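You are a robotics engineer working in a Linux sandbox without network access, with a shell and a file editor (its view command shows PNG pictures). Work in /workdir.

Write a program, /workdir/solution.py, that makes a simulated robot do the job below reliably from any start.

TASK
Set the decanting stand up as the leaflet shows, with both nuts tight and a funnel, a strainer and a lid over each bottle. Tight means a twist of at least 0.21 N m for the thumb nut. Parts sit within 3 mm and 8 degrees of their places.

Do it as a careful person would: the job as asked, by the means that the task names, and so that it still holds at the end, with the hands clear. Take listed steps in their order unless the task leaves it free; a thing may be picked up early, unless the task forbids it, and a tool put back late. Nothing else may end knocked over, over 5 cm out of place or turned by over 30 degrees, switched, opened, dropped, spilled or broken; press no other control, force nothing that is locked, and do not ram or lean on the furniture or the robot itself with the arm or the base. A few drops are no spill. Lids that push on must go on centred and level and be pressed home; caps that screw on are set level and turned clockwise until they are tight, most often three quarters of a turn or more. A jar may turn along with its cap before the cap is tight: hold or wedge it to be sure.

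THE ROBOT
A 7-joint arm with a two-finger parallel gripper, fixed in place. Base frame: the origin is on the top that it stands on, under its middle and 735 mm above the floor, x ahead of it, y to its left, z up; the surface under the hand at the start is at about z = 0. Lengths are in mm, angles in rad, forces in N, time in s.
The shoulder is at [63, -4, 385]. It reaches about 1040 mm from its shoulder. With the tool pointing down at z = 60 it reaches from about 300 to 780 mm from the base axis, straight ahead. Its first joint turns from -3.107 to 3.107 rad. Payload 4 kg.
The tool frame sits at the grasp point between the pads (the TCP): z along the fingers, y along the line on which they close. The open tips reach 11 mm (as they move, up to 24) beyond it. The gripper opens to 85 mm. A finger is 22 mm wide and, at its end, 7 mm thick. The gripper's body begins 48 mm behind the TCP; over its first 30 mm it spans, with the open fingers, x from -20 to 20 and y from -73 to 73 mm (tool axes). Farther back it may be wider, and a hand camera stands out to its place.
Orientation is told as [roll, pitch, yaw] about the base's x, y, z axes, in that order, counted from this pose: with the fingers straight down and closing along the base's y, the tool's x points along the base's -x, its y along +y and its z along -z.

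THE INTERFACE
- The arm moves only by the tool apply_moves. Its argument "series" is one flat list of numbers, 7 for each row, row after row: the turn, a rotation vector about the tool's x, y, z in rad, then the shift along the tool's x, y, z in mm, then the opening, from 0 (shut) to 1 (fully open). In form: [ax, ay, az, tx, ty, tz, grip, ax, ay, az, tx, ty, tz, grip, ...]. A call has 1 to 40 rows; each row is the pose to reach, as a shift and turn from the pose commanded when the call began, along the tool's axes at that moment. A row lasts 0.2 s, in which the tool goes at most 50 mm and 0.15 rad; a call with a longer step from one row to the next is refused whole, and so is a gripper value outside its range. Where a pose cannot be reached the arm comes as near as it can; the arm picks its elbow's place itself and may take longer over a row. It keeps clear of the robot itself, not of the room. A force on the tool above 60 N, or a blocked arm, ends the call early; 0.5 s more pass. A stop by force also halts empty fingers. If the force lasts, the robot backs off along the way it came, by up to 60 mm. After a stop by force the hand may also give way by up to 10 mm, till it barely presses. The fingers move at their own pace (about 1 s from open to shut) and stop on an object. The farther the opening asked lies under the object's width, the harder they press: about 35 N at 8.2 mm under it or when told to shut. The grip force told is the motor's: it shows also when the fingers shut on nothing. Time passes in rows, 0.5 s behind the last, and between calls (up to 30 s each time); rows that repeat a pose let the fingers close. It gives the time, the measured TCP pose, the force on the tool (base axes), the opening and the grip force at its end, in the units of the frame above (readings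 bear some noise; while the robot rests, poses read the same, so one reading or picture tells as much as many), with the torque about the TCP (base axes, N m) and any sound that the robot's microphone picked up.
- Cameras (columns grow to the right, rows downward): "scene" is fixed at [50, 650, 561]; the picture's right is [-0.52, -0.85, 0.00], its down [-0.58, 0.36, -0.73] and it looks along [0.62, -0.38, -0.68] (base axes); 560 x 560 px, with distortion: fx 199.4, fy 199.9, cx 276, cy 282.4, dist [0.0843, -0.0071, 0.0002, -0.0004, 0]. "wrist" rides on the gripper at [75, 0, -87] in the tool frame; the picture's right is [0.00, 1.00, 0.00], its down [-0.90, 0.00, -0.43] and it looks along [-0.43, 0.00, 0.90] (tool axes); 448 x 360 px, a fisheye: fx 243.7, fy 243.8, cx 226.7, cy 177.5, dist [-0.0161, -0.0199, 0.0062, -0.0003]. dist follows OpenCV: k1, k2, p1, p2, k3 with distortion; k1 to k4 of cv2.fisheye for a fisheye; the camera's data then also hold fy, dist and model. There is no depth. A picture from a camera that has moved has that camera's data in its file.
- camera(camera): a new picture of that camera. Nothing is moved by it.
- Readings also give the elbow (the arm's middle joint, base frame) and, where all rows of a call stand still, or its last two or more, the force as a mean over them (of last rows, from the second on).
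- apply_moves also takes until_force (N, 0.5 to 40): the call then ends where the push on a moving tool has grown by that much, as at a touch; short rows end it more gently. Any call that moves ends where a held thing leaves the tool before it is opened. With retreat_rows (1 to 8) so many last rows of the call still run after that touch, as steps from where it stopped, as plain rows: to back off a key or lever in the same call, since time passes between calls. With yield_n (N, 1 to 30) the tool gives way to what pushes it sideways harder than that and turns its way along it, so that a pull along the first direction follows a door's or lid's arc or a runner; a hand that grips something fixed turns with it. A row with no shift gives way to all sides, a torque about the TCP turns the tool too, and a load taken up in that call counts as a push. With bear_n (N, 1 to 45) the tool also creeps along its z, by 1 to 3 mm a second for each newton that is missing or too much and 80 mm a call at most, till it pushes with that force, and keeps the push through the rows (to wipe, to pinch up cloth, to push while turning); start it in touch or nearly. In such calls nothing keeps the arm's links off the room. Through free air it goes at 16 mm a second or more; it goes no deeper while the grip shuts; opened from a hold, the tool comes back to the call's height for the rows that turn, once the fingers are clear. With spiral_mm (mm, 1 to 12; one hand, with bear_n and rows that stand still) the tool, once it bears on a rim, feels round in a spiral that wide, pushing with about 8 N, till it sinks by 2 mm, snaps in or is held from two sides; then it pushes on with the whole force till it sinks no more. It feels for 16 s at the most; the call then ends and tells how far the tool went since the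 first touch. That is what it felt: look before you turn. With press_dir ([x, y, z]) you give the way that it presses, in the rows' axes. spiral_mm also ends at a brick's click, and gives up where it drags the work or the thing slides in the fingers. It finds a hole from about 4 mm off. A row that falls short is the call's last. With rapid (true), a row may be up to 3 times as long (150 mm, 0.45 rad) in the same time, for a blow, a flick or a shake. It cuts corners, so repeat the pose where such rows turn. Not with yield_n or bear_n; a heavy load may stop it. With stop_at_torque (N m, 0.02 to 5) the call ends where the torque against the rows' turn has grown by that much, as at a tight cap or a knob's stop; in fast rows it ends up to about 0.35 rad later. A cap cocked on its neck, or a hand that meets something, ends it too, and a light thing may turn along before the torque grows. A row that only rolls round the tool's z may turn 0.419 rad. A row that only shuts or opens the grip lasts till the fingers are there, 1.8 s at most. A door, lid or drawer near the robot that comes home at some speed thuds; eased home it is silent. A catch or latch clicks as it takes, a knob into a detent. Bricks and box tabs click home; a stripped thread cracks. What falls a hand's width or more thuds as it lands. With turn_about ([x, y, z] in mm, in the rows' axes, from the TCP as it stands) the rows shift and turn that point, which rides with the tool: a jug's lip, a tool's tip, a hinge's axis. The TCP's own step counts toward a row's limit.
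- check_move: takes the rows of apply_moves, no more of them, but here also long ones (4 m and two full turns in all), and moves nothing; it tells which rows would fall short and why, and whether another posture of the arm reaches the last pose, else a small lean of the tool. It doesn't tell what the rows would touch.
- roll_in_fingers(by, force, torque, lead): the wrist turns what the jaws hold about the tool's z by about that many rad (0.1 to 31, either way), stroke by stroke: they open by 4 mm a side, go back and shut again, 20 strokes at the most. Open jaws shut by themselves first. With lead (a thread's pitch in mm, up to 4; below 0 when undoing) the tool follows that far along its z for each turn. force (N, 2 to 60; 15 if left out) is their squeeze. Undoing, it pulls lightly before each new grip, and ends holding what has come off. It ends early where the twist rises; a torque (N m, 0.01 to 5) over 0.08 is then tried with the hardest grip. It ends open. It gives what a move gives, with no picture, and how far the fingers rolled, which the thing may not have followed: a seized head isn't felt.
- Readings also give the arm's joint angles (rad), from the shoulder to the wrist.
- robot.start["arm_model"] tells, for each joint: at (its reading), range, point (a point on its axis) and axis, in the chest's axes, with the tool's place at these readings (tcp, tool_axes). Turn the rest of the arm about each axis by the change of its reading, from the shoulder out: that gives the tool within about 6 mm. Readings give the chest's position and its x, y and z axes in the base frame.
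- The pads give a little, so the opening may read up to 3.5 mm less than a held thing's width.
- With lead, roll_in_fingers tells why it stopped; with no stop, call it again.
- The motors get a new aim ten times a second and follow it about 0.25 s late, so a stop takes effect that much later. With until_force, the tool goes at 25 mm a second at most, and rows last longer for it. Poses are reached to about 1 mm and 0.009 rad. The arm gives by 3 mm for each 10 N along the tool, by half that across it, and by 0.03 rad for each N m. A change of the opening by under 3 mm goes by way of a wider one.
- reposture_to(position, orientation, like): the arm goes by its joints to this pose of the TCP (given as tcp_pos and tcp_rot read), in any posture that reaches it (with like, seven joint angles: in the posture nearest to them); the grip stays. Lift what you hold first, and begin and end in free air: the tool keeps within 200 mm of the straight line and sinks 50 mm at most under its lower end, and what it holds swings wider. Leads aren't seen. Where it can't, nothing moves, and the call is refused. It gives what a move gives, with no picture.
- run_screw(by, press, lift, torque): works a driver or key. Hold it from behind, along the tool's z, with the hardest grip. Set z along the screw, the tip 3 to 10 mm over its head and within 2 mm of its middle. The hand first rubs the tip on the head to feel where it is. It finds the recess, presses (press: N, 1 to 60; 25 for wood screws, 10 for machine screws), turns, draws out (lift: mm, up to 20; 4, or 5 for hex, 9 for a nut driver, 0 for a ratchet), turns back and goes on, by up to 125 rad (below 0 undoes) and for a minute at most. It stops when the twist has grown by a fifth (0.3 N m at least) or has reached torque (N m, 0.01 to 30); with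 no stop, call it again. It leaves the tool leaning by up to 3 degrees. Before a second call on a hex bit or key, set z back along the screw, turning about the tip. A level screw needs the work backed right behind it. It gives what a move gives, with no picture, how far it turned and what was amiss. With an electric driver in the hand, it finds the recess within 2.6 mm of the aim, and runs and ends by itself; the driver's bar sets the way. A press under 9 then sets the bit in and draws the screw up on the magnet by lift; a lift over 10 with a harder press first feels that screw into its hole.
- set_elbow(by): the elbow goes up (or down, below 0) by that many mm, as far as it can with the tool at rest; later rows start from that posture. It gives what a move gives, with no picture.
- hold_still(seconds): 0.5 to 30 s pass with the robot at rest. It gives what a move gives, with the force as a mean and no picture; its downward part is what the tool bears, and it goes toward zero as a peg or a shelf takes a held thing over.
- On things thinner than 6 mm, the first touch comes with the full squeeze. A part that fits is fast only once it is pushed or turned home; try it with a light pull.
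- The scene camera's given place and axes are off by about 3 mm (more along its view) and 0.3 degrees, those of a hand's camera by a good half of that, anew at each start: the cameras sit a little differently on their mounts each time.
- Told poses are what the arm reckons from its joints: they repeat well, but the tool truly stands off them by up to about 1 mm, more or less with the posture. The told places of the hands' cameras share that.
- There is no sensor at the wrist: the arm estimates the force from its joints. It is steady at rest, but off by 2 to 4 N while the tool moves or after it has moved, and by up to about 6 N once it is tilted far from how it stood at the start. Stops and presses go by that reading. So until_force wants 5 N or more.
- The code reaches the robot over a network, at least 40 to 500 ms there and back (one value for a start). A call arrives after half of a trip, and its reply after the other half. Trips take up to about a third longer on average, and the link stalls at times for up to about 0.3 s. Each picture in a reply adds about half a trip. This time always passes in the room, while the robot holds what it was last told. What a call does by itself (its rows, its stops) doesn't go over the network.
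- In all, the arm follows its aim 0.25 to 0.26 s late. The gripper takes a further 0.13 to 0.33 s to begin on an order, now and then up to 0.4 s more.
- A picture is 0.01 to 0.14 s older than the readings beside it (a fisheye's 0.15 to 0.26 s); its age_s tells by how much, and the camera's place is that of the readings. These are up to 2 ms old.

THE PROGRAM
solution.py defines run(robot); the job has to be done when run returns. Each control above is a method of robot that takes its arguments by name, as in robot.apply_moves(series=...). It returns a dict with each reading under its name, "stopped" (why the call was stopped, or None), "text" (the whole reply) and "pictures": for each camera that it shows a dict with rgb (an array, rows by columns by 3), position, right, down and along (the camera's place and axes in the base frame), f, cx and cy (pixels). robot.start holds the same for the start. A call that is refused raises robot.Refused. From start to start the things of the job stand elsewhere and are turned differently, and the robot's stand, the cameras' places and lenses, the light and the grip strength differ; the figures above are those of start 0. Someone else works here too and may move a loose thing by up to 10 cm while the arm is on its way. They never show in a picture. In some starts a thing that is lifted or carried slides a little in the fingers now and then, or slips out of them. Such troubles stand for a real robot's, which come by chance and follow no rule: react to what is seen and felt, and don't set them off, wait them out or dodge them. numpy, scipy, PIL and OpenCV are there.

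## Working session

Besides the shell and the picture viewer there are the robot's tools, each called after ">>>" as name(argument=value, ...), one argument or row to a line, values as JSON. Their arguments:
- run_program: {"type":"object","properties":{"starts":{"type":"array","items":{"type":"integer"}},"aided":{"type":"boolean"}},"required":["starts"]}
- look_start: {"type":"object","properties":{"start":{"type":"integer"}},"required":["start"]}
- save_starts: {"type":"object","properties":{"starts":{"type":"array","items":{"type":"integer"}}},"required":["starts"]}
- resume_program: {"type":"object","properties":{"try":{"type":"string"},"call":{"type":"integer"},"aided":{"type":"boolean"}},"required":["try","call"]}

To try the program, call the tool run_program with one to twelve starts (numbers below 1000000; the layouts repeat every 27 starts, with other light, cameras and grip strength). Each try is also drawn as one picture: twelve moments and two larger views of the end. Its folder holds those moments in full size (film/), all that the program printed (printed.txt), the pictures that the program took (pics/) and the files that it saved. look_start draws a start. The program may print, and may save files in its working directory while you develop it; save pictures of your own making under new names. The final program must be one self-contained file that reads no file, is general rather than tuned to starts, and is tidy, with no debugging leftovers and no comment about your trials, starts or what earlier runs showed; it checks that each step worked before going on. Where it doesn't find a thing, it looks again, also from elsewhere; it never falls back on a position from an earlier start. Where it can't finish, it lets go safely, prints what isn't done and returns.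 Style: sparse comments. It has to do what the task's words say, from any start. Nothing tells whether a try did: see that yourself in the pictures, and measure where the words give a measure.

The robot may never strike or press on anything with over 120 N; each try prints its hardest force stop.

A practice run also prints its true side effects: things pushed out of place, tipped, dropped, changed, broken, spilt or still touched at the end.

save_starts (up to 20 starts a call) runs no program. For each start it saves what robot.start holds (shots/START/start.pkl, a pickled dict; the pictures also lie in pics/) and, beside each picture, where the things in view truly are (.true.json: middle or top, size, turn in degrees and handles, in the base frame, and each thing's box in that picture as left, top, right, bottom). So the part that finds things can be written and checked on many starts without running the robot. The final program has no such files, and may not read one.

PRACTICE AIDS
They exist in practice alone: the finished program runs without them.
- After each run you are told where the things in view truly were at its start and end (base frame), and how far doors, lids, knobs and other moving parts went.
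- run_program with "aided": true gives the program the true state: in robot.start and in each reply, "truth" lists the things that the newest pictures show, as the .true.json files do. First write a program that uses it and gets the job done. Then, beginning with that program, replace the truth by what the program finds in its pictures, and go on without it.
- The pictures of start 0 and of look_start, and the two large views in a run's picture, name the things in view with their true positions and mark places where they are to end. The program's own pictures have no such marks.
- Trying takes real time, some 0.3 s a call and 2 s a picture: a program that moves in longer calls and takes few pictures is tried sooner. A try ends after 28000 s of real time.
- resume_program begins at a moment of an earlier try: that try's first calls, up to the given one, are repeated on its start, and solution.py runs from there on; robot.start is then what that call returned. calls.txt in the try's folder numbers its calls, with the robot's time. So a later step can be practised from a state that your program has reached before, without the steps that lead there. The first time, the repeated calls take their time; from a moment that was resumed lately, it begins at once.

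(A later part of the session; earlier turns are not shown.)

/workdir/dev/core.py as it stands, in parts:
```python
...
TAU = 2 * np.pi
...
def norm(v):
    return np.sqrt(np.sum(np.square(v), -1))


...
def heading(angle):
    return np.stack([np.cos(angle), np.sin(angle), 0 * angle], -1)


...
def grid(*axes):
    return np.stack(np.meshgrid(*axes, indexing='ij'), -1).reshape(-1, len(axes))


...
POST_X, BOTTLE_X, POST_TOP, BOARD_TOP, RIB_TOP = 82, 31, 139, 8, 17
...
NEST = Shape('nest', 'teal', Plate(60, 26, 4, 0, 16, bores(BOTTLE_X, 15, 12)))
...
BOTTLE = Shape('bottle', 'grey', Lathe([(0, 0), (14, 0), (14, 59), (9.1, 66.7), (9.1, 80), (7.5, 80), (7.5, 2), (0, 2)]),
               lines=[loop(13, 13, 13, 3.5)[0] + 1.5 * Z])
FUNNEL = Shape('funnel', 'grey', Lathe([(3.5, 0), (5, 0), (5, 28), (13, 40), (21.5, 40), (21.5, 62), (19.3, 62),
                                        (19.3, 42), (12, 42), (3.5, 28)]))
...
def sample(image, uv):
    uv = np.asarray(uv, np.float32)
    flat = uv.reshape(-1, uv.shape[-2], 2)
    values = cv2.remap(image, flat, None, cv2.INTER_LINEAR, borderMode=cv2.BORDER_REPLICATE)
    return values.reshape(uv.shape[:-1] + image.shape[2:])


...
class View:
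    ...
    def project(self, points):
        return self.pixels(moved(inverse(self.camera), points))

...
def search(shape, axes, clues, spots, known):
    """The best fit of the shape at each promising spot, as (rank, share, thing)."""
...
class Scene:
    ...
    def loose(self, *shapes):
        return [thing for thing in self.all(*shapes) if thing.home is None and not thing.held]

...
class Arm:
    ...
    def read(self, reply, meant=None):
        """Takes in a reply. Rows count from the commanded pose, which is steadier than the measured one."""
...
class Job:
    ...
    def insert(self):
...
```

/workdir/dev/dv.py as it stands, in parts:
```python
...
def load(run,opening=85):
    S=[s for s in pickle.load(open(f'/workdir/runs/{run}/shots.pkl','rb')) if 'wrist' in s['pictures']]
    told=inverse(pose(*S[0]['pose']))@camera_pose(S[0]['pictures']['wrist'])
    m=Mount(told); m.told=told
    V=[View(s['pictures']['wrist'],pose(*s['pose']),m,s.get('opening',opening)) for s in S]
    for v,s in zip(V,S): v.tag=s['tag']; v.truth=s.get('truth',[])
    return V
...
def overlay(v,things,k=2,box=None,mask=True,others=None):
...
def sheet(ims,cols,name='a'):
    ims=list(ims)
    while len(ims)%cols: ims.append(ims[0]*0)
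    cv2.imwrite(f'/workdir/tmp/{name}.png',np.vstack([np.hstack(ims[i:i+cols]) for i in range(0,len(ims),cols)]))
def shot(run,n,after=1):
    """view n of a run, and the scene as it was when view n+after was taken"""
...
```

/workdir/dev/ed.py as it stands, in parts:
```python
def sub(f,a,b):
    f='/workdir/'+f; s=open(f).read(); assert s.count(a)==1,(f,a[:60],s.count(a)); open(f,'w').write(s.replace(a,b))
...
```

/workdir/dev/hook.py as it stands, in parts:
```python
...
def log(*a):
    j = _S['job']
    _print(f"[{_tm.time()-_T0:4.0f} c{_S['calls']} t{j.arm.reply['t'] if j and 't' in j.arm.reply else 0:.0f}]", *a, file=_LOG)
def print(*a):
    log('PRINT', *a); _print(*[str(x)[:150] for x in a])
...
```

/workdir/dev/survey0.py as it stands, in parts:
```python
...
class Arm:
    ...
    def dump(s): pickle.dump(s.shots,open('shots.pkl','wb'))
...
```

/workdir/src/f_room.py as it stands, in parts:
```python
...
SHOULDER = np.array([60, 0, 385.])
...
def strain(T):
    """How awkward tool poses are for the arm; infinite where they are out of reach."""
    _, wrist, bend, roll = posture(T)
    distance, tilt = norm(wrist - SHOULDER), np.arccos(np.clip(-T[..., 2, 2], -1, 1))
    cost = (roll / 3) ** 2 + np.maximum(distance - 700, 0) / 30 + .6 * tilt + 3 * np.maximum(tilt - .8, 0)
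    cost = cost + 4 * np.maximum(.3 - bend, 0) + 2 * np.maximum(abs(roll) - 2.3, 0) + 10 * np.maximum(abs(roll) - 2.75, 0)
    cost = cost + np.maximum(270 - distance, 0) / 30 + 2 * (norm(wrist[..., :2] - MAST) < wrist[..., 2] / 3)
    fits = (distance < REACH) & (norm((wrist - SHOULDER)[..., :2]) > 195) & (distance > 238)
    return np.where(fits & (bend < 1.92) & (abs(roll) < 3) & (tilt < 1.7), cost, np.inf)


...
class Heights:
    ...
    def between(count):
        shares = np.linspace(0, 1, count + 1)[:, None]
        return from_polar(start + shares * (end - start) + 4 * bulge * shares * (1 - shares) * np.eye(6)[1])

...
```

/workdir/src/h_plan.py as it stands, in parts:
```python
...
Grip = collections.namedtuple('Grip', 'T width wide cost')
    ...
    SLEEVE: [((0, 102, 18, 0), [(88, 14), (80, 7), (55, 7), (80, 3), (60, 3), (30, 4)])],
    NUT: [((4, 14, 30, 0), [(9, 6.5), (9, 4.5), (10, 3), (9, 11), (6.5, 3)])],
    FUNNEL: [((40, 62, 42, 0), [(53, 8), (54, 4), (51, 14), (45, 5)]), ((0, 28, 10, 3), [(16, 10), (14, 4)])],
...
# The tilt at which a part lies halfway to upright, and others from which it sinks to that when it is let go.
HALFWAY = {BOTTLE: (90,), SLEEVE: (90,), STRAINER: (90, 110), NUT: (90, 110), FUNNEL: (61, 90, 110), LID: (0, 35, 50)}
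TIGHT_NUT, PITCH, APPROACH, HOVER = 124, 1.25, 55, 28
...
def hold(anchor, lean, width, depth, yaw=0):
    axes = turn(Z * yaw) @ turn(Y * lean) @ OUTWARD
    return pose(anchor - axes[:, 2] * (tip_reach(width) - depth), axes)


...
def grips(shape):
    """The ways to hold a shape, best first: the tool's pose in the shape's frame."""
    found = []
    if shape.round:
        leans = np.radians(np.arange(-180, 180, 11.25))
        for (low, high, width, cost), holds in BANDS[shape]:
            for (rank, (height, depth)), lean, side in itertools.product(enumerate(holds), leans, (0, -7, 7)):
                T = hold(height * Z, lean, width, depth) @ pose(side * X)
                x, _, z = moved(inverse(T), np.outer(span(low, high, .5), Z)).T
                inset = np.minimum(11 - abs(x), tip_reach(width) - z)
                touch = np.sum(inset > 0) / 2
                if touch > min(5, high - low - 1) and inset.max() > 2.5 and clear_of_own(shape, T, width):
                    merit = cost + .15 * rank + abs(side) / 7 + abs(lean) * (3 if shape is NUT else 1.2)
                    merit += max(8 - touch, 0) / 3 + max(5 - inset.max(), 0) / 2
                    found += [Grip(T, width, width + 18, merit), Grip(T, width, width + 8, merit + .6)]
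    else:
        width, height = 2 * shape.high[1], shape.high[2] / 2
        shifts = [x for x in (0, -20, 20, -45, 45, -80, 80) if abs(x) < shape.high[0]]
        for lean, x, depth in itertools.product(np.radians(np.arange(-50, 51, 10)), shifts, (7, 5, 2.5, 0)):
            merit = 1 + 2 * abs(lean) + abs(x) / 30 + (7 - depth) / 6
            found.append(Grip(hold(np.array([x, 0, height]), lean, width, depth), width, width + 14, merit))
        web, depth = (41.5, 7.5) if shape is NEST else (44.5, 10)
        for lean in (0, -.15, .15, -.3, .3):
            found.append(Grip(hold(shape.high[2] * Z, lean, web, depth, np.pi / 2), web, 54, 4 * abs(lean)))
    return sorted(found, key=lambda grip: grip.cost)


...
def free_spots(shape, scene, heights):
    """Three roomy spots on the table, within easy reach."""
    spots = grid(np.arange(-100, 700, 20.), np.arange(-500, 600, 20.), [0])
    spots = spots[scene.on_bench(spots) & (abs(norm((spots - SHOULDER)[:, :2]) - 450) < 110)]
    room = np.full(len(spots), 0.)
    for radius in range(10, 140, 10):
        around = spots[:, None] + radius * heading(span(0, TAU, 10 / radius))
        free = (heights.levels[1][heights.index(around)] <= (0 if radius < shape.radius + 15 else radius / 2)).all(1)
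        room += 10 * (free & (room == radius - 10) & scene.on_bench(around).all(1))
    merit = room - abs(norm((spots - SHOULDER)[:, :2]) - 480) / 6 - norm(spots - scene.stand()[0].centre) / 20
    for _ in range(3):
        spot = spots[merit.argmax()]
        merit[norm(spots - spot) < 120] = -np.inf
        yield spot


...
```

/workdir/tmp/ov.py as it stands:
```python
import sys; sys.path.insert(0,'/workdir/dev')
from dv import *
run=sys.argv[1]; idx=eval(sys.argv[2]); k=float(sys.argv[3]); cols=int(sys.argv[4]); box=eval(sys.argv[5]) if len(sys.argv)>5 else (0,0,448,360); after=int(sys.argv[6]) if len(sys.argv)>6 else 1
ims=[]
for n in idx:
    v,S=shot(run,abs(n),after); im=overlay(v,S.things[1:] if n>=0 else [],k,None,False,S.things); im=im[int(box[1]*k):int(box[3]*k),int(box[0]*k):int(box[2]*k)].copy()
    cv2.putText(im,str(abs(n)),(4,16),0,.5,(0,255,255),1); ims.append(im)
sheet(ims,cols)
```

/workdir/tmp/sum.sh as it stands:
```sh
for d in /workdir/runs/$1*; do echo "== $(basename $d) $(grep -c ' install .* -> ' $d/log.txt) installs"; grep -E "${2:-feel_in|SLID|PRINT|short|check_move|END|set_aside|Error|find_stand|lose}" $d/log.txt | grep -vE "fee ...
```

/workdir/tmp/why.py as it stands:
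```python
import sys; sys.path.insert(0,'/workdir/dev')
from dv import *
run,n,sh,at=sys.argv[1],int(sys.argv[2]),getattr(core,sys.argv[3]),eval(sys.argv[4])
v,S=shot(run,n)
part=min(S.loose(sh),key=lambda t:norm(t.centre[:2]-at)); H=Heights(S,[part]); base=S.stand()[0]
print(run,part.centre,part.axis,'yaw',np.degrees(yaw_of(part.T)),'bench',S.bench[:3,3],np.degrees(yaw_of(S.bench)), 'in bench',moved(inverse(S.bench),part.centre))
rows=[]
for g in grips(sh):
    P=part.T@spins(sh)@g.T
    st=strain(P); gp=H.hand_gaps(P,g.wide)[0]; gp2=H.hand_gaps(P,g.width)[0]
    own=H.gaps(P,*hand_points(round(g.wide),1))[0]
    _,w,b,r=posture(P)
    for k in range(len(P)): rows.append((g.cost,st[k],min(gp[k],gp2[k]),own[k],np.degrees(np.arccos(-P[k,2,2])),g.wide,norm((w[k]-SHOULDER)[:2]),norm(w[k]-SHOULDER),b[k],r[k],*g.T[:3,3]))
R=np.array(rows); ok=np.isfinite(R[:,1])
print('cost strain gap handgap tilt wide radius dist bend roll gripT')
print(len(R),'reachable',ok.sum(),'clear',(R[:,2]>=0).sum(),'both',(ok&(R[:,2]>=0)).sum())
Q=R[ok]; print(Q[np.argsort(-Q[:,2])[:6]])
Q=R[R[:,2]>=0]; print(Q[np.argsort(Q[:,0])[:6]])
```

```bash
cd /workdir; sh tmp/sum.sh 022_start76 'DROP|PRINT|lose|measure nut|set_aside|take nut|at_home nut|weigh|feel_in.*nut|track' 170 | grep -A20 -m1 'c508' | cut -c1-150; echo; sh tmp/sum.sh 022_start57 'DROP|PRINT|measure nut|set_aside|at_home nut|feel_in.*nut' 150 | grep -A12 -m1 'c461'; export OPENBLAS_NUM_THREADS=1; grep -E 'c13[0-7] ' runs/022_start79/log.txt | cut -c1-170;  python3 - <<'E'
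import sys; sys.path.insert(0,'/workdir/dev')
from dv import *
ims=[]
for run,n in (('022_start79',41),('022_start79',42),('022_start79',52),('022_start76',147)):
    v,S=shot(run,n,0); ims.append(overlay(v,[t for t in S.things if t.held]+S.loose(BOTTLE),1.5,None,False))
sheet(ims,2)
E
```

```text
c508 weigh_up v147 -> None [-7.8 0.1 28.9]t43 0.66 SLID
c508 track_stand [v147] -> 0.51 [335.3 312. -0.3] 52.9
c511 weigh_up v148 -> None [-6.8 0.1 30.3]t36 0.69 SLID
c511 track_stand [v148] -> 0.51 [335.4 312.1 -0.3] 52.8
c514 weigh_up v149 -> None [-7.9 0.1 29.1]t42 0.70 SLID
c514 track_stand [v149] -> 0.57 [334.8 312.4 -0.3] 51.9
c517 weigh_up v150 -> None [-6.9 0.1 30.3]t36 0.68 SLID
c517 track_stand [v150] -> 0.53 [334.9 312.2 -0.3] 52.5
c520 weigh_up v151 -> None [-7.7 0.1 29. ]t42 0.66 SLID
c520 track_stand [v151] -> 0.57 [335.1 312.4 -0.3] 52.9
c523 weigh_up v152 -> None [-6.8 0.1 30.3]t36 0.69 SLID
c523 track_stand [v152] -> 0.52 [335.4 312.1 -0.3] 52.8
c525 PRINT Setback: the nut could not be lined up
c526 weigh_up v153 -> None [-4.9 0.1 30.5]t28 0.69 SLID
c529 weigh_up v154 -> None [-6.3 0.1 26.4]t41 0.74 SLID
c534 set_aside -> None 
c545 measure nut@[-80. 460. 7.] [v155 v156] -> True nut@[-79.2 458.8 7. ] 0.77
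c581 PRINT Setback: there is no way to grip the nut
c592 measure nut@[-79.2 458.8 7. ] [v157 v158] -> True nut@[-79.2 458.8 7. ] 0.77
c628 PRINT Setback: there is no way to grip the nut
c639 measure nut@[-79.2 458.8 7. ] [v159 v160] -> True nut@[-79.2 458.8 7. ] 0.78

c461 at_home nut@[519.8 -69.1 138. ] [v122 v123] -> False nut@[519.7 -69.2 128.2]T1 0.45[ 0.4 -0.5 -0.1] 0.69[-0.1 -0.1 -9.8]
c465 at_home nut@[520. -69.4 138. ] [v124 v125] -> False nut@[520.4 -69.7 129.6]T2 0.43[-0.3 -0.7 -0.2] 0.62[ 0.4 -0.3 -8.3]
c465 PRINT Setback: the nut is not seated
c472 measure nut@[520.4 -69.7 129.6]T2 [v126 v127] -> True nut@[519. -69.6 128. ]T7 0.69
c495 at_home nut@[519.8 -68.7 138. ] [v131 v132] -> False nut@[521.1 -69. 138. ] 0.00[ 1.2 -0.3 0. ] 0.00[ 1.7 -0.4 0.6]
c499 at_home nut@[520.2 -68.9 138. ] [v133 v134] -> False nut@[519.2 -70.2 138. ] 0.00[-1. -1.3 -0. ] 0.00[-1.5 -2.1 0.8]
c499 PRINT Setback: the nut is not seated
c506 measure nut@[519.2 -70.2 138. ] [v135 v136] -> False nut@[519.2 -70.2 138. ] 0.10
c514 measure nut@[623.4 -11.1 14.8]T92 [v139 v140] -> True nut@[623. -11.6 14.7]T91 0.65
c536 feelt57 8 3 -> True nut 7.6 7.9 8.0 7.8 0.7 err [-2.1 0.2 1.9]
c543 at_home nut@[519.2 -69.1 138. ] [v143 v144] -> True nut@[519.6 -69.6 138. ] 0.59[ 0.4 -0.4 0.1] 0.63[ 0.8 -0.6 1.3]
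c556 DROP funnel 8 13 [454.3 -57.9 223.4]
c558 PRINT Setback: slipped (forced)
[ 673 c132 t239] set_elbow None [262.9, 325.3, 213.1] F [0.8, 0.9, -3.0]
[ 675 c133 t241] weigh_up v41 -> None [19.  -0.1 44.4]t45 0.58 [-1.4 -0.1 -0. ]
[ 675 c133 t241] track_stand [v41] -> 0.85 [284.7 310.8  -0.3] -0.3
[ 681 c136 t244] weigh_up v42 SETBACK the bottle has turned in the fingers
[ 681 c136 t244] install bottle SETBACK the bottle has turned in the fingers
[ 681 c136 t244] PRINT Setback: the bottle has turned in the fingers
[ 683 c137 t244] weigh_up v43 SETBACK the bottle has turned in the fingers
[ 683 c137 t244] set_aside  SETBACK the bottle has turned in the fingers
[ 683 c137 t244] lose bottle@[-7.9 -0.  16.1] [262.9 326.3  98.4] -> None 
```

View /workdir/tmp/a.png

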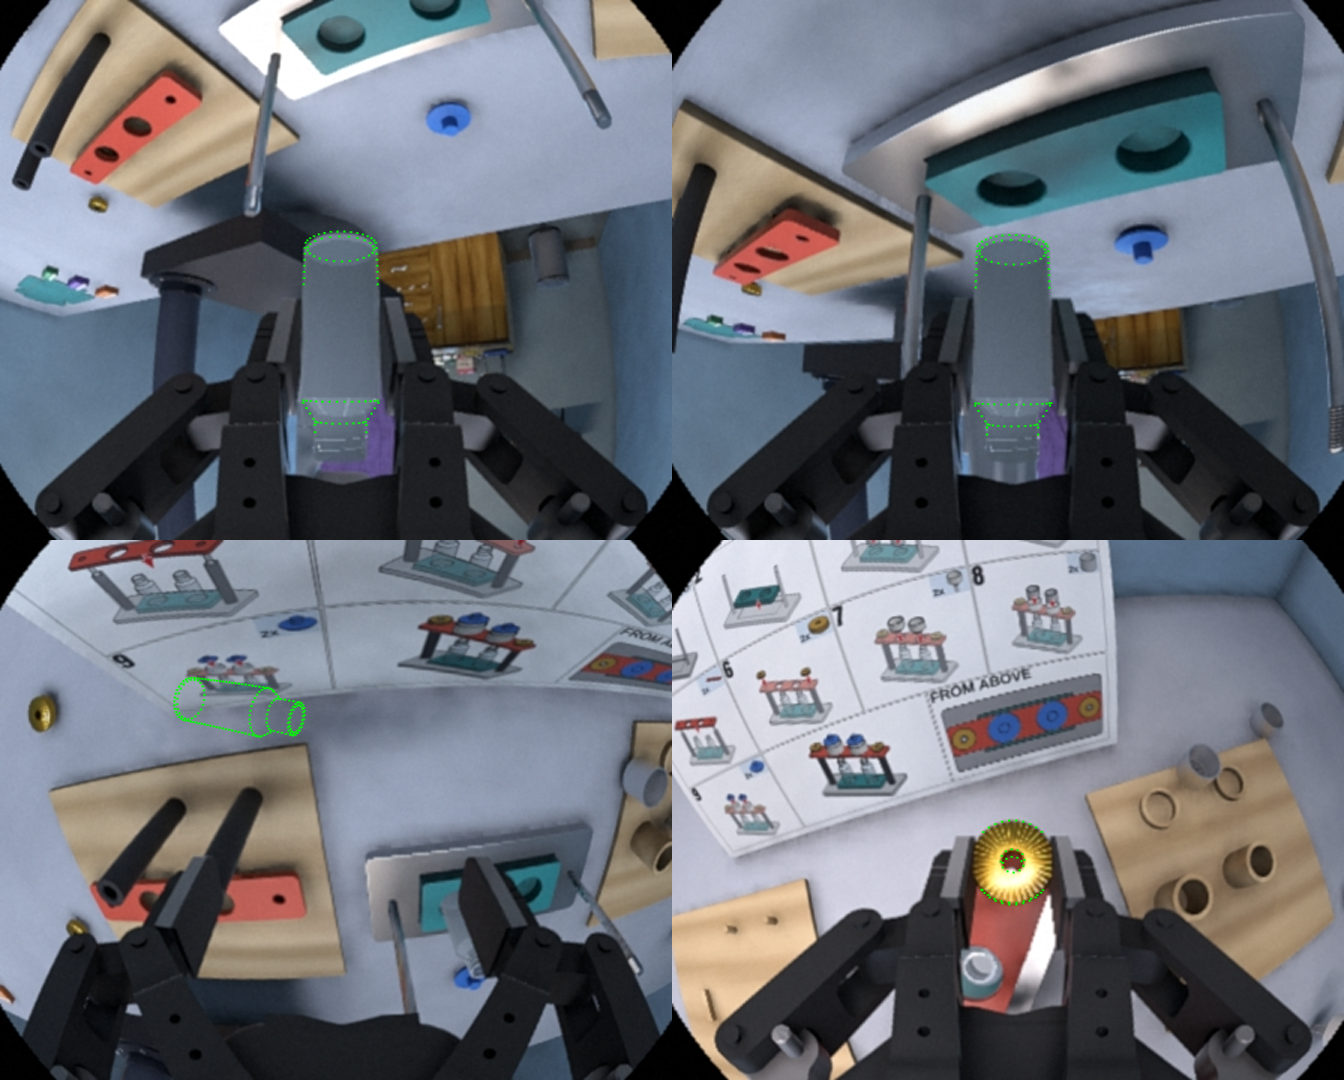

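```bash
cd /workdir; grep -E 'c54[5-9] |c55[0-2] ' runs/022_start76/log.txt | cut -c1-330 | head -5; grep -h 'travel short' runs/02[012]*/log.txt | wc -l;  grep -c 'travel short' runs/02[12]*/log.txt | grep -v ':0'; grep -c 'check_move' runs/02[12]*/log.txt | grep -v ':0'; export OPENBLAS_NUM_THREADS=1; python3 - <<'E'
import sys,re,glob; sys.path.insert(0,'/workdir/dev')
from dv import *
ims=[]
for f in sorted(glob.glob('/workdir/runs/022*/log.txt')):
    run=f.split('/')[3]; k=0
    for l in open(f):
        m=re.search(r'measure nut@\[(.*?)\]\S* \[v(\d+) v(\d+)\] -> True nut@\[(.*?)\](\S*) (\S+)',l)
        if m and k<9:
            c=np.array(m[4].split(),float)
            if c[2]>30 or (k>3 and run[-2:] in('65','77')): continue
            k+=1; row=[]
            for n in (int(m[2]),int(m[3])):
                v,S=shot(run,n); row.append(overlay(v,[],2,(c,22),False))
            im=np.hstack(row); cv2.putText(im,f'{run[-2:]} {m[2]} {m[5]} {m[6]}',(2,10),0,.38,(0,0,255),1); ims.append(im)
print(len(ims)); sheet(ims,8)
E
```

```text
[2158 c545 t1238] measure nut@[-80. 460.   7.] [v155 v156] -> True nut@[-79.2 458.8   7. ] 0.77
[2159 c546 t1238] check_move would fall short: row 1, 2, 3, 4, 5 (row 1: the arm would meet the robot's body; short by 107.0 mm and 0.0 rad; another posture of the arm reaches the last pose)
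[2161 c547 t1238] check_move would fall short: row 1, 2, 3, 4, 5, 6 (row 1: the arm would meet the robot's body; short by 120.0 mm and 0.0 rad; another posture of the arm reaches the last pose)
[2163 c548 t1238] check_move would fall short: row 1, 2, 3, 4, 5, 6, 7, 8, 9, 10, 11, 12, 13, 14 (row 1: the arm would meet the robot's body; short by 120.0 mm and 0.0 rad; another posture of the arm reaches the last pose)
[2164 c549 t1238] check_move would fall short: row 1, 2, 3, 4, 5 (row 1: the arm would meet the robot's body; short by 113.0 mm and 0.0 rad; another posture of the arm reaches the last pose)
61
runs/021_start29/log.txt:1
runs/021_start34/log.txt:2
runs/021_start36/log.txt:1
runs/022_start55/log.txt:6
runs/022_start57/log.txt:6
runs/022_start58/log.txt:12
runs/022_start65/log.txt:2
runs/022_start73/log.txt:3
runs/022_start75/log.txt:2
runs/022_start76/log.txt:16
runs/022_start77/log.txt:4
runs/022_start79/log.txt:2
runs/021_start34/log.txt:1
runs/021_start42/log.txt:3
runs/022_start57/log.txt:1
runs/022_start76/log.txt:188
29
```

View /workdir/tmp/a.png

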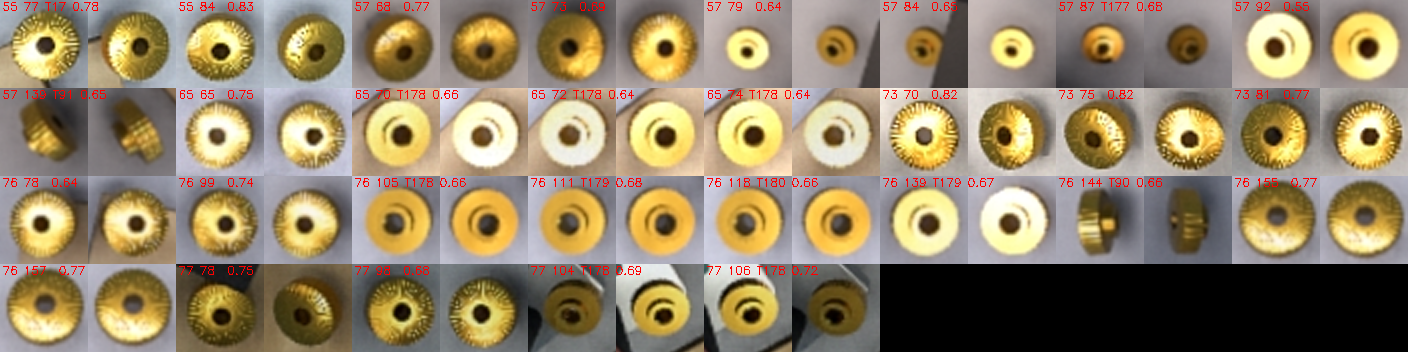

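```bash
cd /workdir; export OPENBLAS_NUM_THREADS=1; cat > tmp/n1.py <<'E'
import sys,re,glob; sys.path.insert(0,'/workdir/dev')
from dv import *
def sheen(c,v):
    ring=c+heading(np.arange(48)*TAU/48)*11.7+Z*4.5
    b=np.log(sample(v.smooth,v.project(ring)).sum(-1)+10)
    return np.median(abs(b-np.median(b)))
out=[]
for f in sorted(glob.glob('/workdir/runs/02[012]*/log.txt')):
    run=f.split('/')[3]; k=0
    for l in open(f):
        m=re.search(r'measure nut@\[(.*?)\]\S* \[v(\d+) v(\d+)\] -> True nut@\[(.*?)\](\S*) (\S+)',l)
        if m and k<9:
            c=np.array(m[4].split(),float)
            if c[2]>30 or (k>3 and run[-2:] in('65','77')) or m[5] in('T90','T91'): continue
            k+=1
            try: s=[sheen(c,shot(run,int(n))[0]) for n in (m[2],m[3])]
            except Exception as e: continue
            out.append((np.mean(s),f'{run[-2:]}/{m[2]}{m[5]}:{s[0]:.3f},{s[1]:.3f}'))
print('  '.join(o[1] for o in sorted(out)))
E
python3 tmp/n1.py
```

```text
57/84:0.024,0.009  57/79:0.021,0.019  76/105T178:0.019,0.031  14/71T47:0.027,0.027  76/139T179:0.018,0.038  76/111T179:0.025,0.037  26/94T46:0.040,0.026  76/118T180:0.042,0.028  65/74T178:0.053,0.020  65/72T178:0.017,0.061  41/74T47:0.038,0.040  65/70T178:0.062,0.019  57/92:0.020,0.063  41/14T47:0.052,0.036  77/106T178:0.099,0.066  51/63T48:0.090,0.079  77/104T178:0.077,0.095  65/65:0.070,0.139  76/78:0.088,0.137  34/64:0.096,0.145  43/58:0.168,0.080  76/99:0.175,0.075  51/73:0.075,0.176  47/67:0.085,0.183  10/71:0.132,0.137  29/67:0.116,0.156  t5/74:0.098,0.178  34/67:0.160,0.127  33/71:0.083,0.214  t8/76:0.161,0.148  t5/65:0.113,0.199  36/76:0.084,0.237  40/64:0.107,0.214  42/79:0.200,0.124  24/15T49:0.244,0.090  47/58:0.167,0.177  43/67:0.165,0.181  26/85:0.252,0.110  t8/85:0.164,0.199  77/98:0.156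,0.213  41/65:0.214,0.155  40/73:0.089,0.283  73/70:0.091,0.282  14/62:0.194,0.208  57/73:0.247,0.166  29/58:0.289,0.126  33/62:0.256,0.164  34/76:0.306,0.116  73/81:0.270,0.153  10/61:0.257,0.194  55/77T17:0.203,0.264  57/68:0.218,0.265  17/60T17:0.188,0.302  55/84:0.269,0.222  77/78:0.250,0.245  73/75:0.244,0.261  42/15:0.369,0.137  42/70:0.381,0.143  17/70:0.451,0.105  36/67:0.267,0.296  57/87T177:0.367,0.214  76/155:0.335,0.335  76/157:0.341,0.339  76/159:0.339,0.349
```

```bash
cd /workdir; grep -h 'travel short' runs/02[012]*/log.txt | sed -E 's/^\[ *[0-9]+ (c[0-9]+) t[0-9]+\]/\1/; s/  +/ /g; s/travel short//' | awk '{print}' | cut -c1-140 | awk 'NR%2==1' | head -32; python3 - <<'E'
import pickle
d=pickle.load(open('/workdir/shots/0/start.pkl','rb'))
print([(j['range']) for j in d['arm_model']['joints']] if 'joints' in d['arm_model'] else d['arm_model'])
E
```

```text
c73  [375.4 300. 197.9]t0 [191.9 443.5 215. ]t0 234 [0.588, 1.353, -1.719, 1.703, 1.33, 1.681, -0.654]
c8  [ 62.4 400. 380. ]t32 [ 62.6 437.6 340.9]t0 174 [1.482, 0.37, -0.112, 1.62, 0.044, 1.154, 1.538]
c482  [371.5 328.8 219. ]t0 [625.3 203. 170. ]t0 301 [0.258, 0.92, -0.168, 1.204, 0.15, 1.028, -0.106]
c433  [371.1 312.1 218.1]t0 [386.4 320. 216.2]t0 18 [0.677, 0.574, -0.141, 1.751, 0.106, 0.82, -0.148]
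c34  [254.8 333.3 130.5]t35 [176.4 336.2 186.1]t24 143 [1.536, 0.445, -0.031, 2.347, 1.173, 0.429, -3.051]
c105  [297.4 313.1 226.7]t0 [446.6 421.4 198.4]t0 190 [0.719, 0.827, -0.201, 1.309, 0.171, 1.025, -0.148]
c489  [296.8 314. 219.3]t0 [341.2 437.8 163.9]t0 149 [0.803, 0.794, -0.326, 1.557, 0.312, 0.836, -0.375]
c135  [409.4 52.4 265.5]t0 [484.2 152.5 197.7]t0 159 [0.326, 0.59, -0.021, 1.791, 0.012, 0.761, -0.304]
c622  [486.1 -31.8 233.8]t0 [ 737. -130. 204.6]t0 271 [-0.005, 1.164, 0.726, 0.639, 2.48, -1.475, -2.923]
c723  [ 479.4 -236.7 73.9]t11 [ 730.8 -198.1 173.9]t10 290 [0.007, 1.089, 0.74, 0.997, 2.421, -1.091, -2.92]
c60  [283.8 297.2 198. ]t0 [169.9 291.8 190.1]t0 114 [0.831, 0.438, -0.482, 2.236, 0.386, 0.543, -0.059]
c441  [530.1 609.6 220.9]t35 [524.2 605.5 283. ]t37 102 [1.138, 1.061, 1.03, 1.072, 1.628, -1.267, -3.067]
c477  [-156.5 221.8 205.9]t6 [-180.7 280.8 326.6]t6 137 [3.065, 1.302, 2.274, 1.976, 2.046, -2.046, -1.747]
c540  [608.8 601.1 125.8]t35 [-178.2 284.9 360.2]t6 893 [3.061, 1.218, 2.278, 1.897, 2.093, -2.049, -1.772]
c568  [485. 565.4 228.5]t25 [495.5 508.5 203.5]t25 63 [1.162, 1.194, 1.241, 1.176, 1.63, -1.536, -3.067]
c645  [-156.5 221.8 205.9]t6 [-181.4 281.7 326.1]t6 137 [3.061, 1.299, 2.265, 1.97, 2.044, -2.046, -1.747]
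c32  [-125.4 248.5 255.9]t6 [-127.1 253. 396.3]t6 140 [1.072, 0.73, -1.96, 1.906, 0.747, 1.51, -0.944]
c85  [342.7 332.5 226.2]t0 [497. 195.7 194.7]t0 209 [0.372, 0.646, -0.073, 1.689, 0.065, 0.81, -0.072]
c296  [455.7 336.9 192.6]t0 [180.1 543.5 230.9]t0 356 [1.285, 0.745, -0.117, 1.346, 0.087, 1.056, 0.845]
c160  [320.7 167.6 264.5]t0 [175.4 375.6 237.2]t0 255 [1.045, 0.44, -0.3, 1.932, 0.176, 0.792, -0.073]
c206  [385.9 378.2 264.7]t0 [239.5 419.5 247.2]t0 157 [1.131, 0.518, -0.045, 1.717, 0.024, 0.902, -0.11]
c337  [-87.2 272.8 205.9]t6 [-82.9 284.4 386.4]t6 181 [0.695, 0.361, -1.688, 1.92, 0.419, 1.196, -0.476]
c470  [-87.2 272.8 205.9]t6 [-84.7 282.8 386.9]t6 181 [0.7, 0.37, -1.7, 1.922, 0.429, 1.203, -0.492]
c544  [-125.8 404.4 127. ]t0 [-63.9 408.1 76.6]t41 108 [1.047, 1.758, -1.244, 2.531, 2.655, 1.669, -1.728]
c591  [-10.2 438.2 127. ]t0 [-63.9 408.1 76.6]t41 107 [1.047, 1.758, -1.244, 2.531, 2.655, 1.669, -1.728]
c638  [-10.2 438.2 127. ]t0 [-63.9 408.1 76.6]t41 107 [1.047, 1.758, -1.244, 2.531, 2.655, 1.669, -1.728]
c685  [-10.2 438.2 127. ]t0 [-63.9 408.1 76.6]t41 107 [1.047, 1.758, -1.244, 2.531, 2.655, 1.669, -1.728]
c732  [-10.2 438.2 127. ]t0 [-63.9 408.1 76.6]t41 107 [1.047, 1.758, -1.244, 2.531, 2.655, 1.669, -1.728]
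c141  [369.6 281.3 226.6]t11 [595.6 298.2 201.4]t9 232 [0.564, 0.806, 0.037, 1.333, 0.063, 0.862, -0.518]
c268  [339.8 280.3 186.9]t0 [130.7 341.2 166. ]t0 219 [1.264, 0.506, -0.126, 2.159, 0.122, 0.478, 0.091]
c58  [284.3 310.2 197.9]t0 [205.6 306.4 193.3]t0 79 [0.944, 0.436, -0.236, 2.155, 0.188, 0.569, 0.251]
{'at': [0.62553, 0.37106, -0.17087, 1.67761, 0.06859, 1.09694, 2.3246], 'range': [[-3.05433, 3.05433], [-2.19911, 2.19911], [-3.05433, 3.05433], [0.03491, 2.53073], [-3.05433, 3.05433], [-2.04204, 2.04204], [-3.05433, 3.05433]], 'point': [[60.0, 0.0, -128.3], [63.1, -4.4, 0.0], [128.7, 35.1, 196.1], [186.1, 84.3, 392.5], [308.7, 224.1, 298.2], [373.2, 293.0, 250.0], [373.2, 293.4, 82.5]], 'axis': [[0.0, 0.0, 1.0], [-0.5855, 0.8107, 0.0], [-0.294, -0.2123, -0.9319], [-0.7055, 0.7061, 0.0617], [-0.6099, -0.6491, 0.4547], [-0.7285, 0.685, 0.0007], [-0.0008, -0.0018, 1.0]], 'slides': [False, False, False, False, False, False, False], 'tcp': [373.3, 293.7, -59.5], 'tool_axes': [[-1.0, 0.0008, -0.0008], [0.0008, 1.0, 0.0018], [0.0008, 0.0018, -1.0]]}
```

```bash
cd /workdir; cat tmp/mc.py tmp/mc.sh dev/ed.py; cp -r src tmp/src_022
```

```text
import sys,glob; sys.path.insert(0,'/workdir/dev')
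from dv import *
rng=np.random.default_rng(int(sys.argv[1])); N=int(sys.argv[2])
files=sorted(glob.glob('/workdir/tmp/det_*.pkl'))
REST={NEST:[0],BAR:[0],BOTTLE:[0,90,90,90],SLEEVE:[90],NUT:[0,180,180,90],FUNNEL:[180,62,62],STRAINER:[0,90,180],LID:[0,143]}
J=Job.__new__(Job)
def scene(f):
    S=Scene(); S.things=[Thing(getattr(core,n.upper()) if n!='robot' else PEDESTAL,T) if n!='board' else None for n,T in pickle.load(open(f,'rb'))]
    S.things=[t if t else Thing(TUBE_BOARD if T[0,3]>330 else PEG_BOARD,T) for t,(n,T) in zip(S.things,pickle.load(open(f,'rb')))]
    L=S.all(LEAFLET)[0]; S.bench=pose(L.T[:3,3]*[1,1,0],turn(Z*yaw_of(L.T))); return S
def best(P): return min(P,key=lambda p:p.cost) if P else None
def shift(S,part,r=0):
    H=Heights(S,[part])
    for stage,goals in enumerate(spare_places(part,part.tilt,S)):
        p=best(plans(part,goals,H))
        if p: break
    else: return None
    g=min(goals,key=lambda g:g[1]+placing_costs(part.shape,p.grip,[(g[0],0)],H)[1].min())[0]
    if stage==2: part.T=g; return p
    part.T=g
    if g[2,2]<.9:
        t=np.radians({LID:0,FUNNEL:61}.get(part.shape,90)); R=tipped(unit(g[:3,2]*[1,1,0])*np.sin(t)+Z*np.cos(t)); T=pose(part.centre-R@part.shape.centre,R); T[2,3]-=moved(T,part.shape.skin)[:,2].min(); part.T=T
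    return p
for it in range(N):
    f=files[rng.integers(len(files))]; S=scene(f); J.scene=S
    if S.missing(): continue
    k=rng.integers(14); base=S.all(BASE)[0]
    for sh in STEPS[:k]:
        t=S.loose(sh)[0]; home=J.homes(sh)[0]; t.T=base.T@home@pose(Z*(-7 if sh is NUT else 0)); t.home=home
    sh=STEPS[k]; part=S.loose(sh)[rng.integers(len(S.loose(sh)))]; H=Heights(S,[part]); origin=part.centre
    for _ in range(200):
        s=rng.uniform(0,.85); c=(origin*(1-s)+base.centre*s+rng.normal(0,60,3))*[1,1,0]; tilt=rng.choice(REST[sh])
        R=turn(Z*rng.uniform(0,TAU))@turn(Y*np.radians(tilt)); T=pose(c-R@sh.centre,R); pts=moved(T,sh.skin); fl=floor_under(c,S.things)
        T[2,3]+=fl-pts[:,2].min(); pts=moved(T,sh.skin)
        if S.on_bench(c) and (pts[:,2]-H.levels[0][H.index(pts)]).min()>-.5 and norm((c-SHOULDER)[:2])<860: break
    else: continue
    part.T=T; out=[]; T0=T.copy(); st=dict(things=[(next(k for k,v in vars(core).items() if v is t.shape and k.isupper()),t.T.copy(),t.home) for t in S.things],bench=S.bench,k=S.things.index(part))
    for r in range(5):
        p=best(plans(part,[(J.seat(sh,h),0) for h in J.homes(sh)],Heights(S,[part]),base,8))
        if p: out.append(f'fit{p.cost:.1f}'); break
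        p=shift(S,part,r)
        if p: out.append(f'shift{p.cost:.1f}T{np.degrees(part.tilt):.0f}'); continue
        for t in obstacles(part,S):
            if shift(S,t): out.append('clear-'+t.shape.name); break
        else: out.append('NOGRIP'); break
    else: out.append('LOOP')
    ok=out[-1].startswith('fit')
    if not ok: pickle.dump(st,open(f'/workdir/tmp/mc_{sys.argv[1]}_{it}.pkl','wb'))
    print('ok ' if ok else 'BAD',it,f[-8:-4],sh.name,tilt,moved(T0,sh.centre).round(),' '.join(out),flush=True)
cd /workdir; export OPENBLAS_NUM_THREADS=1; rm -f tmp/mc_*.pkl; (timeout ${1:-300} python3 tmp/mc.py 1 150 > tmp/mc1.txt 2>&1 &  timeout ${1:-300} python3 tmp/mc.py 2 150 > tmp/mc2.txt 2>&1; wait); cat tmp/mc1.txt tmp/mc2.txt | awk '{k=$4" "$5; n[k]++; if($1=="BAD")b[k]++} END{for(k in n) print k,n[k],b[k]+0}' | sort | tr '\n' ';'; echo; grep BAD tmp/mc[12].txt | cut -c5-150; tail -2 tmp/mc1.txt
def sub(f,a,b):
    f='/workdir/'+f; s=open(f).read(); assert s.count(a)==1,(f,a[:60],s.count(a)); open(f,'w').write(s.replace(a,b))
def between(f,start,end,new):
    f='/workdir/'+f; s=open(f).read(); assert s.count(start)==1,(f,start,s.count(start)); i=s.index(start); j=s.index(end,i+len(start)) if end else len(s); open(f,'w').write(s[:i]+new+s[j:])
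```

View /workdir/runs/022_start73/film.png

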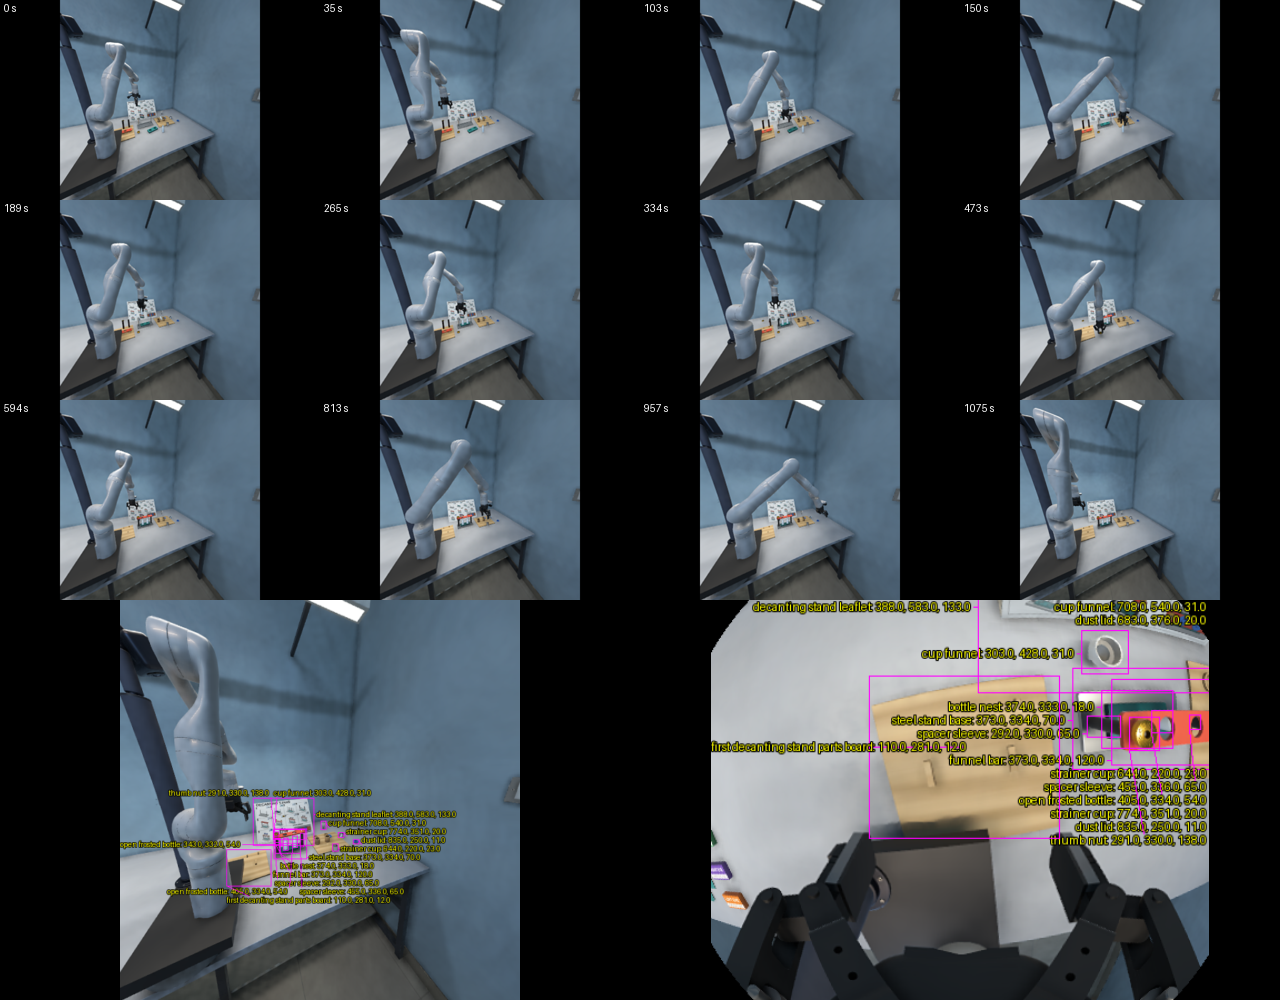

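```bash
cd /workdir; export OPENBLAS_NUM_THREADS=1; python3 - <<'E'
import pickle,glob
seen={}
for n in range(84,140):
    d=pickle.load(open(f'runs/022_start73/v/{n}.pkl','rb'))
    for t in d['truth'] or []:
        if t['name']=='thumb nut': seen.setdefault(tuple(t['centre']),[]).append(n)
print({k:v[:6] for k,v in seen.items()}, d['bench'][:3,3])
E
python3 tmp/ov.py 022_start73 '[-84,-85]' 1.3 2
```

```text
{(233.0, 640.0, 10.0): [84, 85, 96, 97, 113, 125], (291.0, 330.0, 138.0): [84, 85, 86, 87, 88, 89]} [391.51880863 489.71796824   0.        ]
```

View /workdir/tmp/a.png

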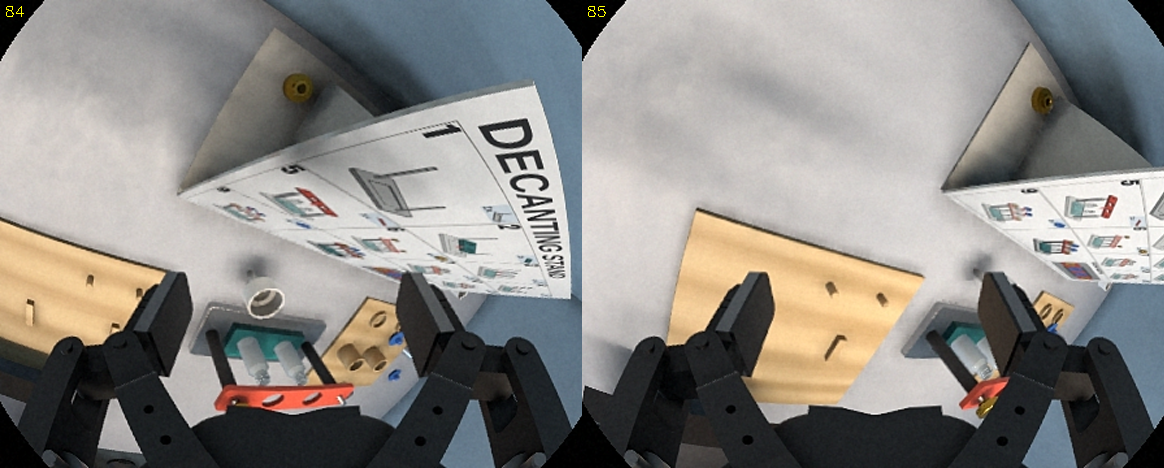

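```bash
cd /workdir; export OPENBLAS_NUM_THREADS=1; python3 - <<'E'
import sys; sys.path.insert(0,'dev')
from ed import *
between('src/h_plan.py',"        web, depth = (41.5, 7.5)","    return sorted(found","""        bore, depths = (15, (7.5, 6)) if shape is NEST else (14, (10, 6))
        for lean, depth in itertools.product((0, -.15, .15, -.3, .3, -.42, .42), depths):
            cos, sin = np.cos(lean), abs(np.sin(lean))
            if depth * cos + 11 * sin < 10.8:
                half_finger = (11 / cos + 11 * cos + depth * sin) / 2 - sin
                web = 2 * (BOTTLE_X - np.sqrt(bore ** 2 - half_finger ** 2))
                merit = 4 * abs(lean) + (depths[0] - depth) / 4
                found.append(Grip(hold(shape.high[2] * Z, lean, web, depth, np.pi / 2), web, 54, merit))
""")
sub('src/h_plan.py',"(9, 11), (6.5, 3)])]","(9, 11), (6.5, 3), (8, 3.5)])]")
sub('src/h_plan.py',"NUT: (90, 110), FUNNEL","NUT: (90, 100), FUNNEL")
sub('src/f_room.py',"(distance > 238)","(distance > 245)")
sub('src/h_plan.py',"(abs(norm((spots - SHOULDER)[:, :2]) - 450) < 110)]","(abs(norm((spots - SHOULDER)[:, :2]) - 450) < 110)]")
sub('src/h_plan.py',"spots = grid(np.arange(-100, 700, 20.)","spots = grid(np.arange(100, 700, 20.)")
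E
python3 dev/build.py; python3 tmp/why.py 022_start72 20 NEST '(159,144)' | head -6
cat > tmp/scenes.py <<'E'
import sys,re,glob; sys.path.insert(0,'/workdir/dev')
from dv import *
out={}
for f in sorted(glob.glob('/workdir/runs/02[012]*/log.txt')):
    run=f.split('/')[3]; lay=int(run.split('start')[1])%27
    m=re.search(r'measure nest\S*.*?\[v(\d+) v',open(f).read())
    e=pickle.load(open(f'/workdir/runs/{run}/v/{m[1]}.pkl','rb'))
    if len(e['things'])==19: out[lay]=dict(things=e['things'],bench=e['bench'])
    else: print(run,len(e['things']))
print(sorted(out)); pickle.dump(out,open('/workdir/tmp/scenes.pkl','wb'))
E
python3 tmp/scenes.py
```

```text
1730 lines
022_start72 [159.71 144.04   7.8 ] [-0.  0.  1.] yaw 76.6513572277268 bench [355.77 482.62   0.  ] 0.8409449326829342 in bench [-201.01 -335.67    7.8 ]
cost strain gap handgap tilt wide radius dist bend roll gripT
464 reachable 106 clear 14 both 2
[[  2.05   0.59   4.88   6.41  24.05  54.   255.29 265.33   0.26   0.54   0.     6.38  30.28]
 [  2.05   1.9    4.88   6.41  24.05  54.   255.29 265.33   0.26  -2.6   -0.    -6.38  30.28]
 [  5.06   0.42 -59.14 -58.71  40.02  66.   425.05 442.95   0.85   0.04  58.04   0.    23.54]
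020_start8 18
[0, 1, 2, 3, 4, 5, 6, 7, 9, 10, 11, 12, 13, 14, 15, 16, 17, 18, 19, 20, 21, 22, 23, 24, 25, 26]
```

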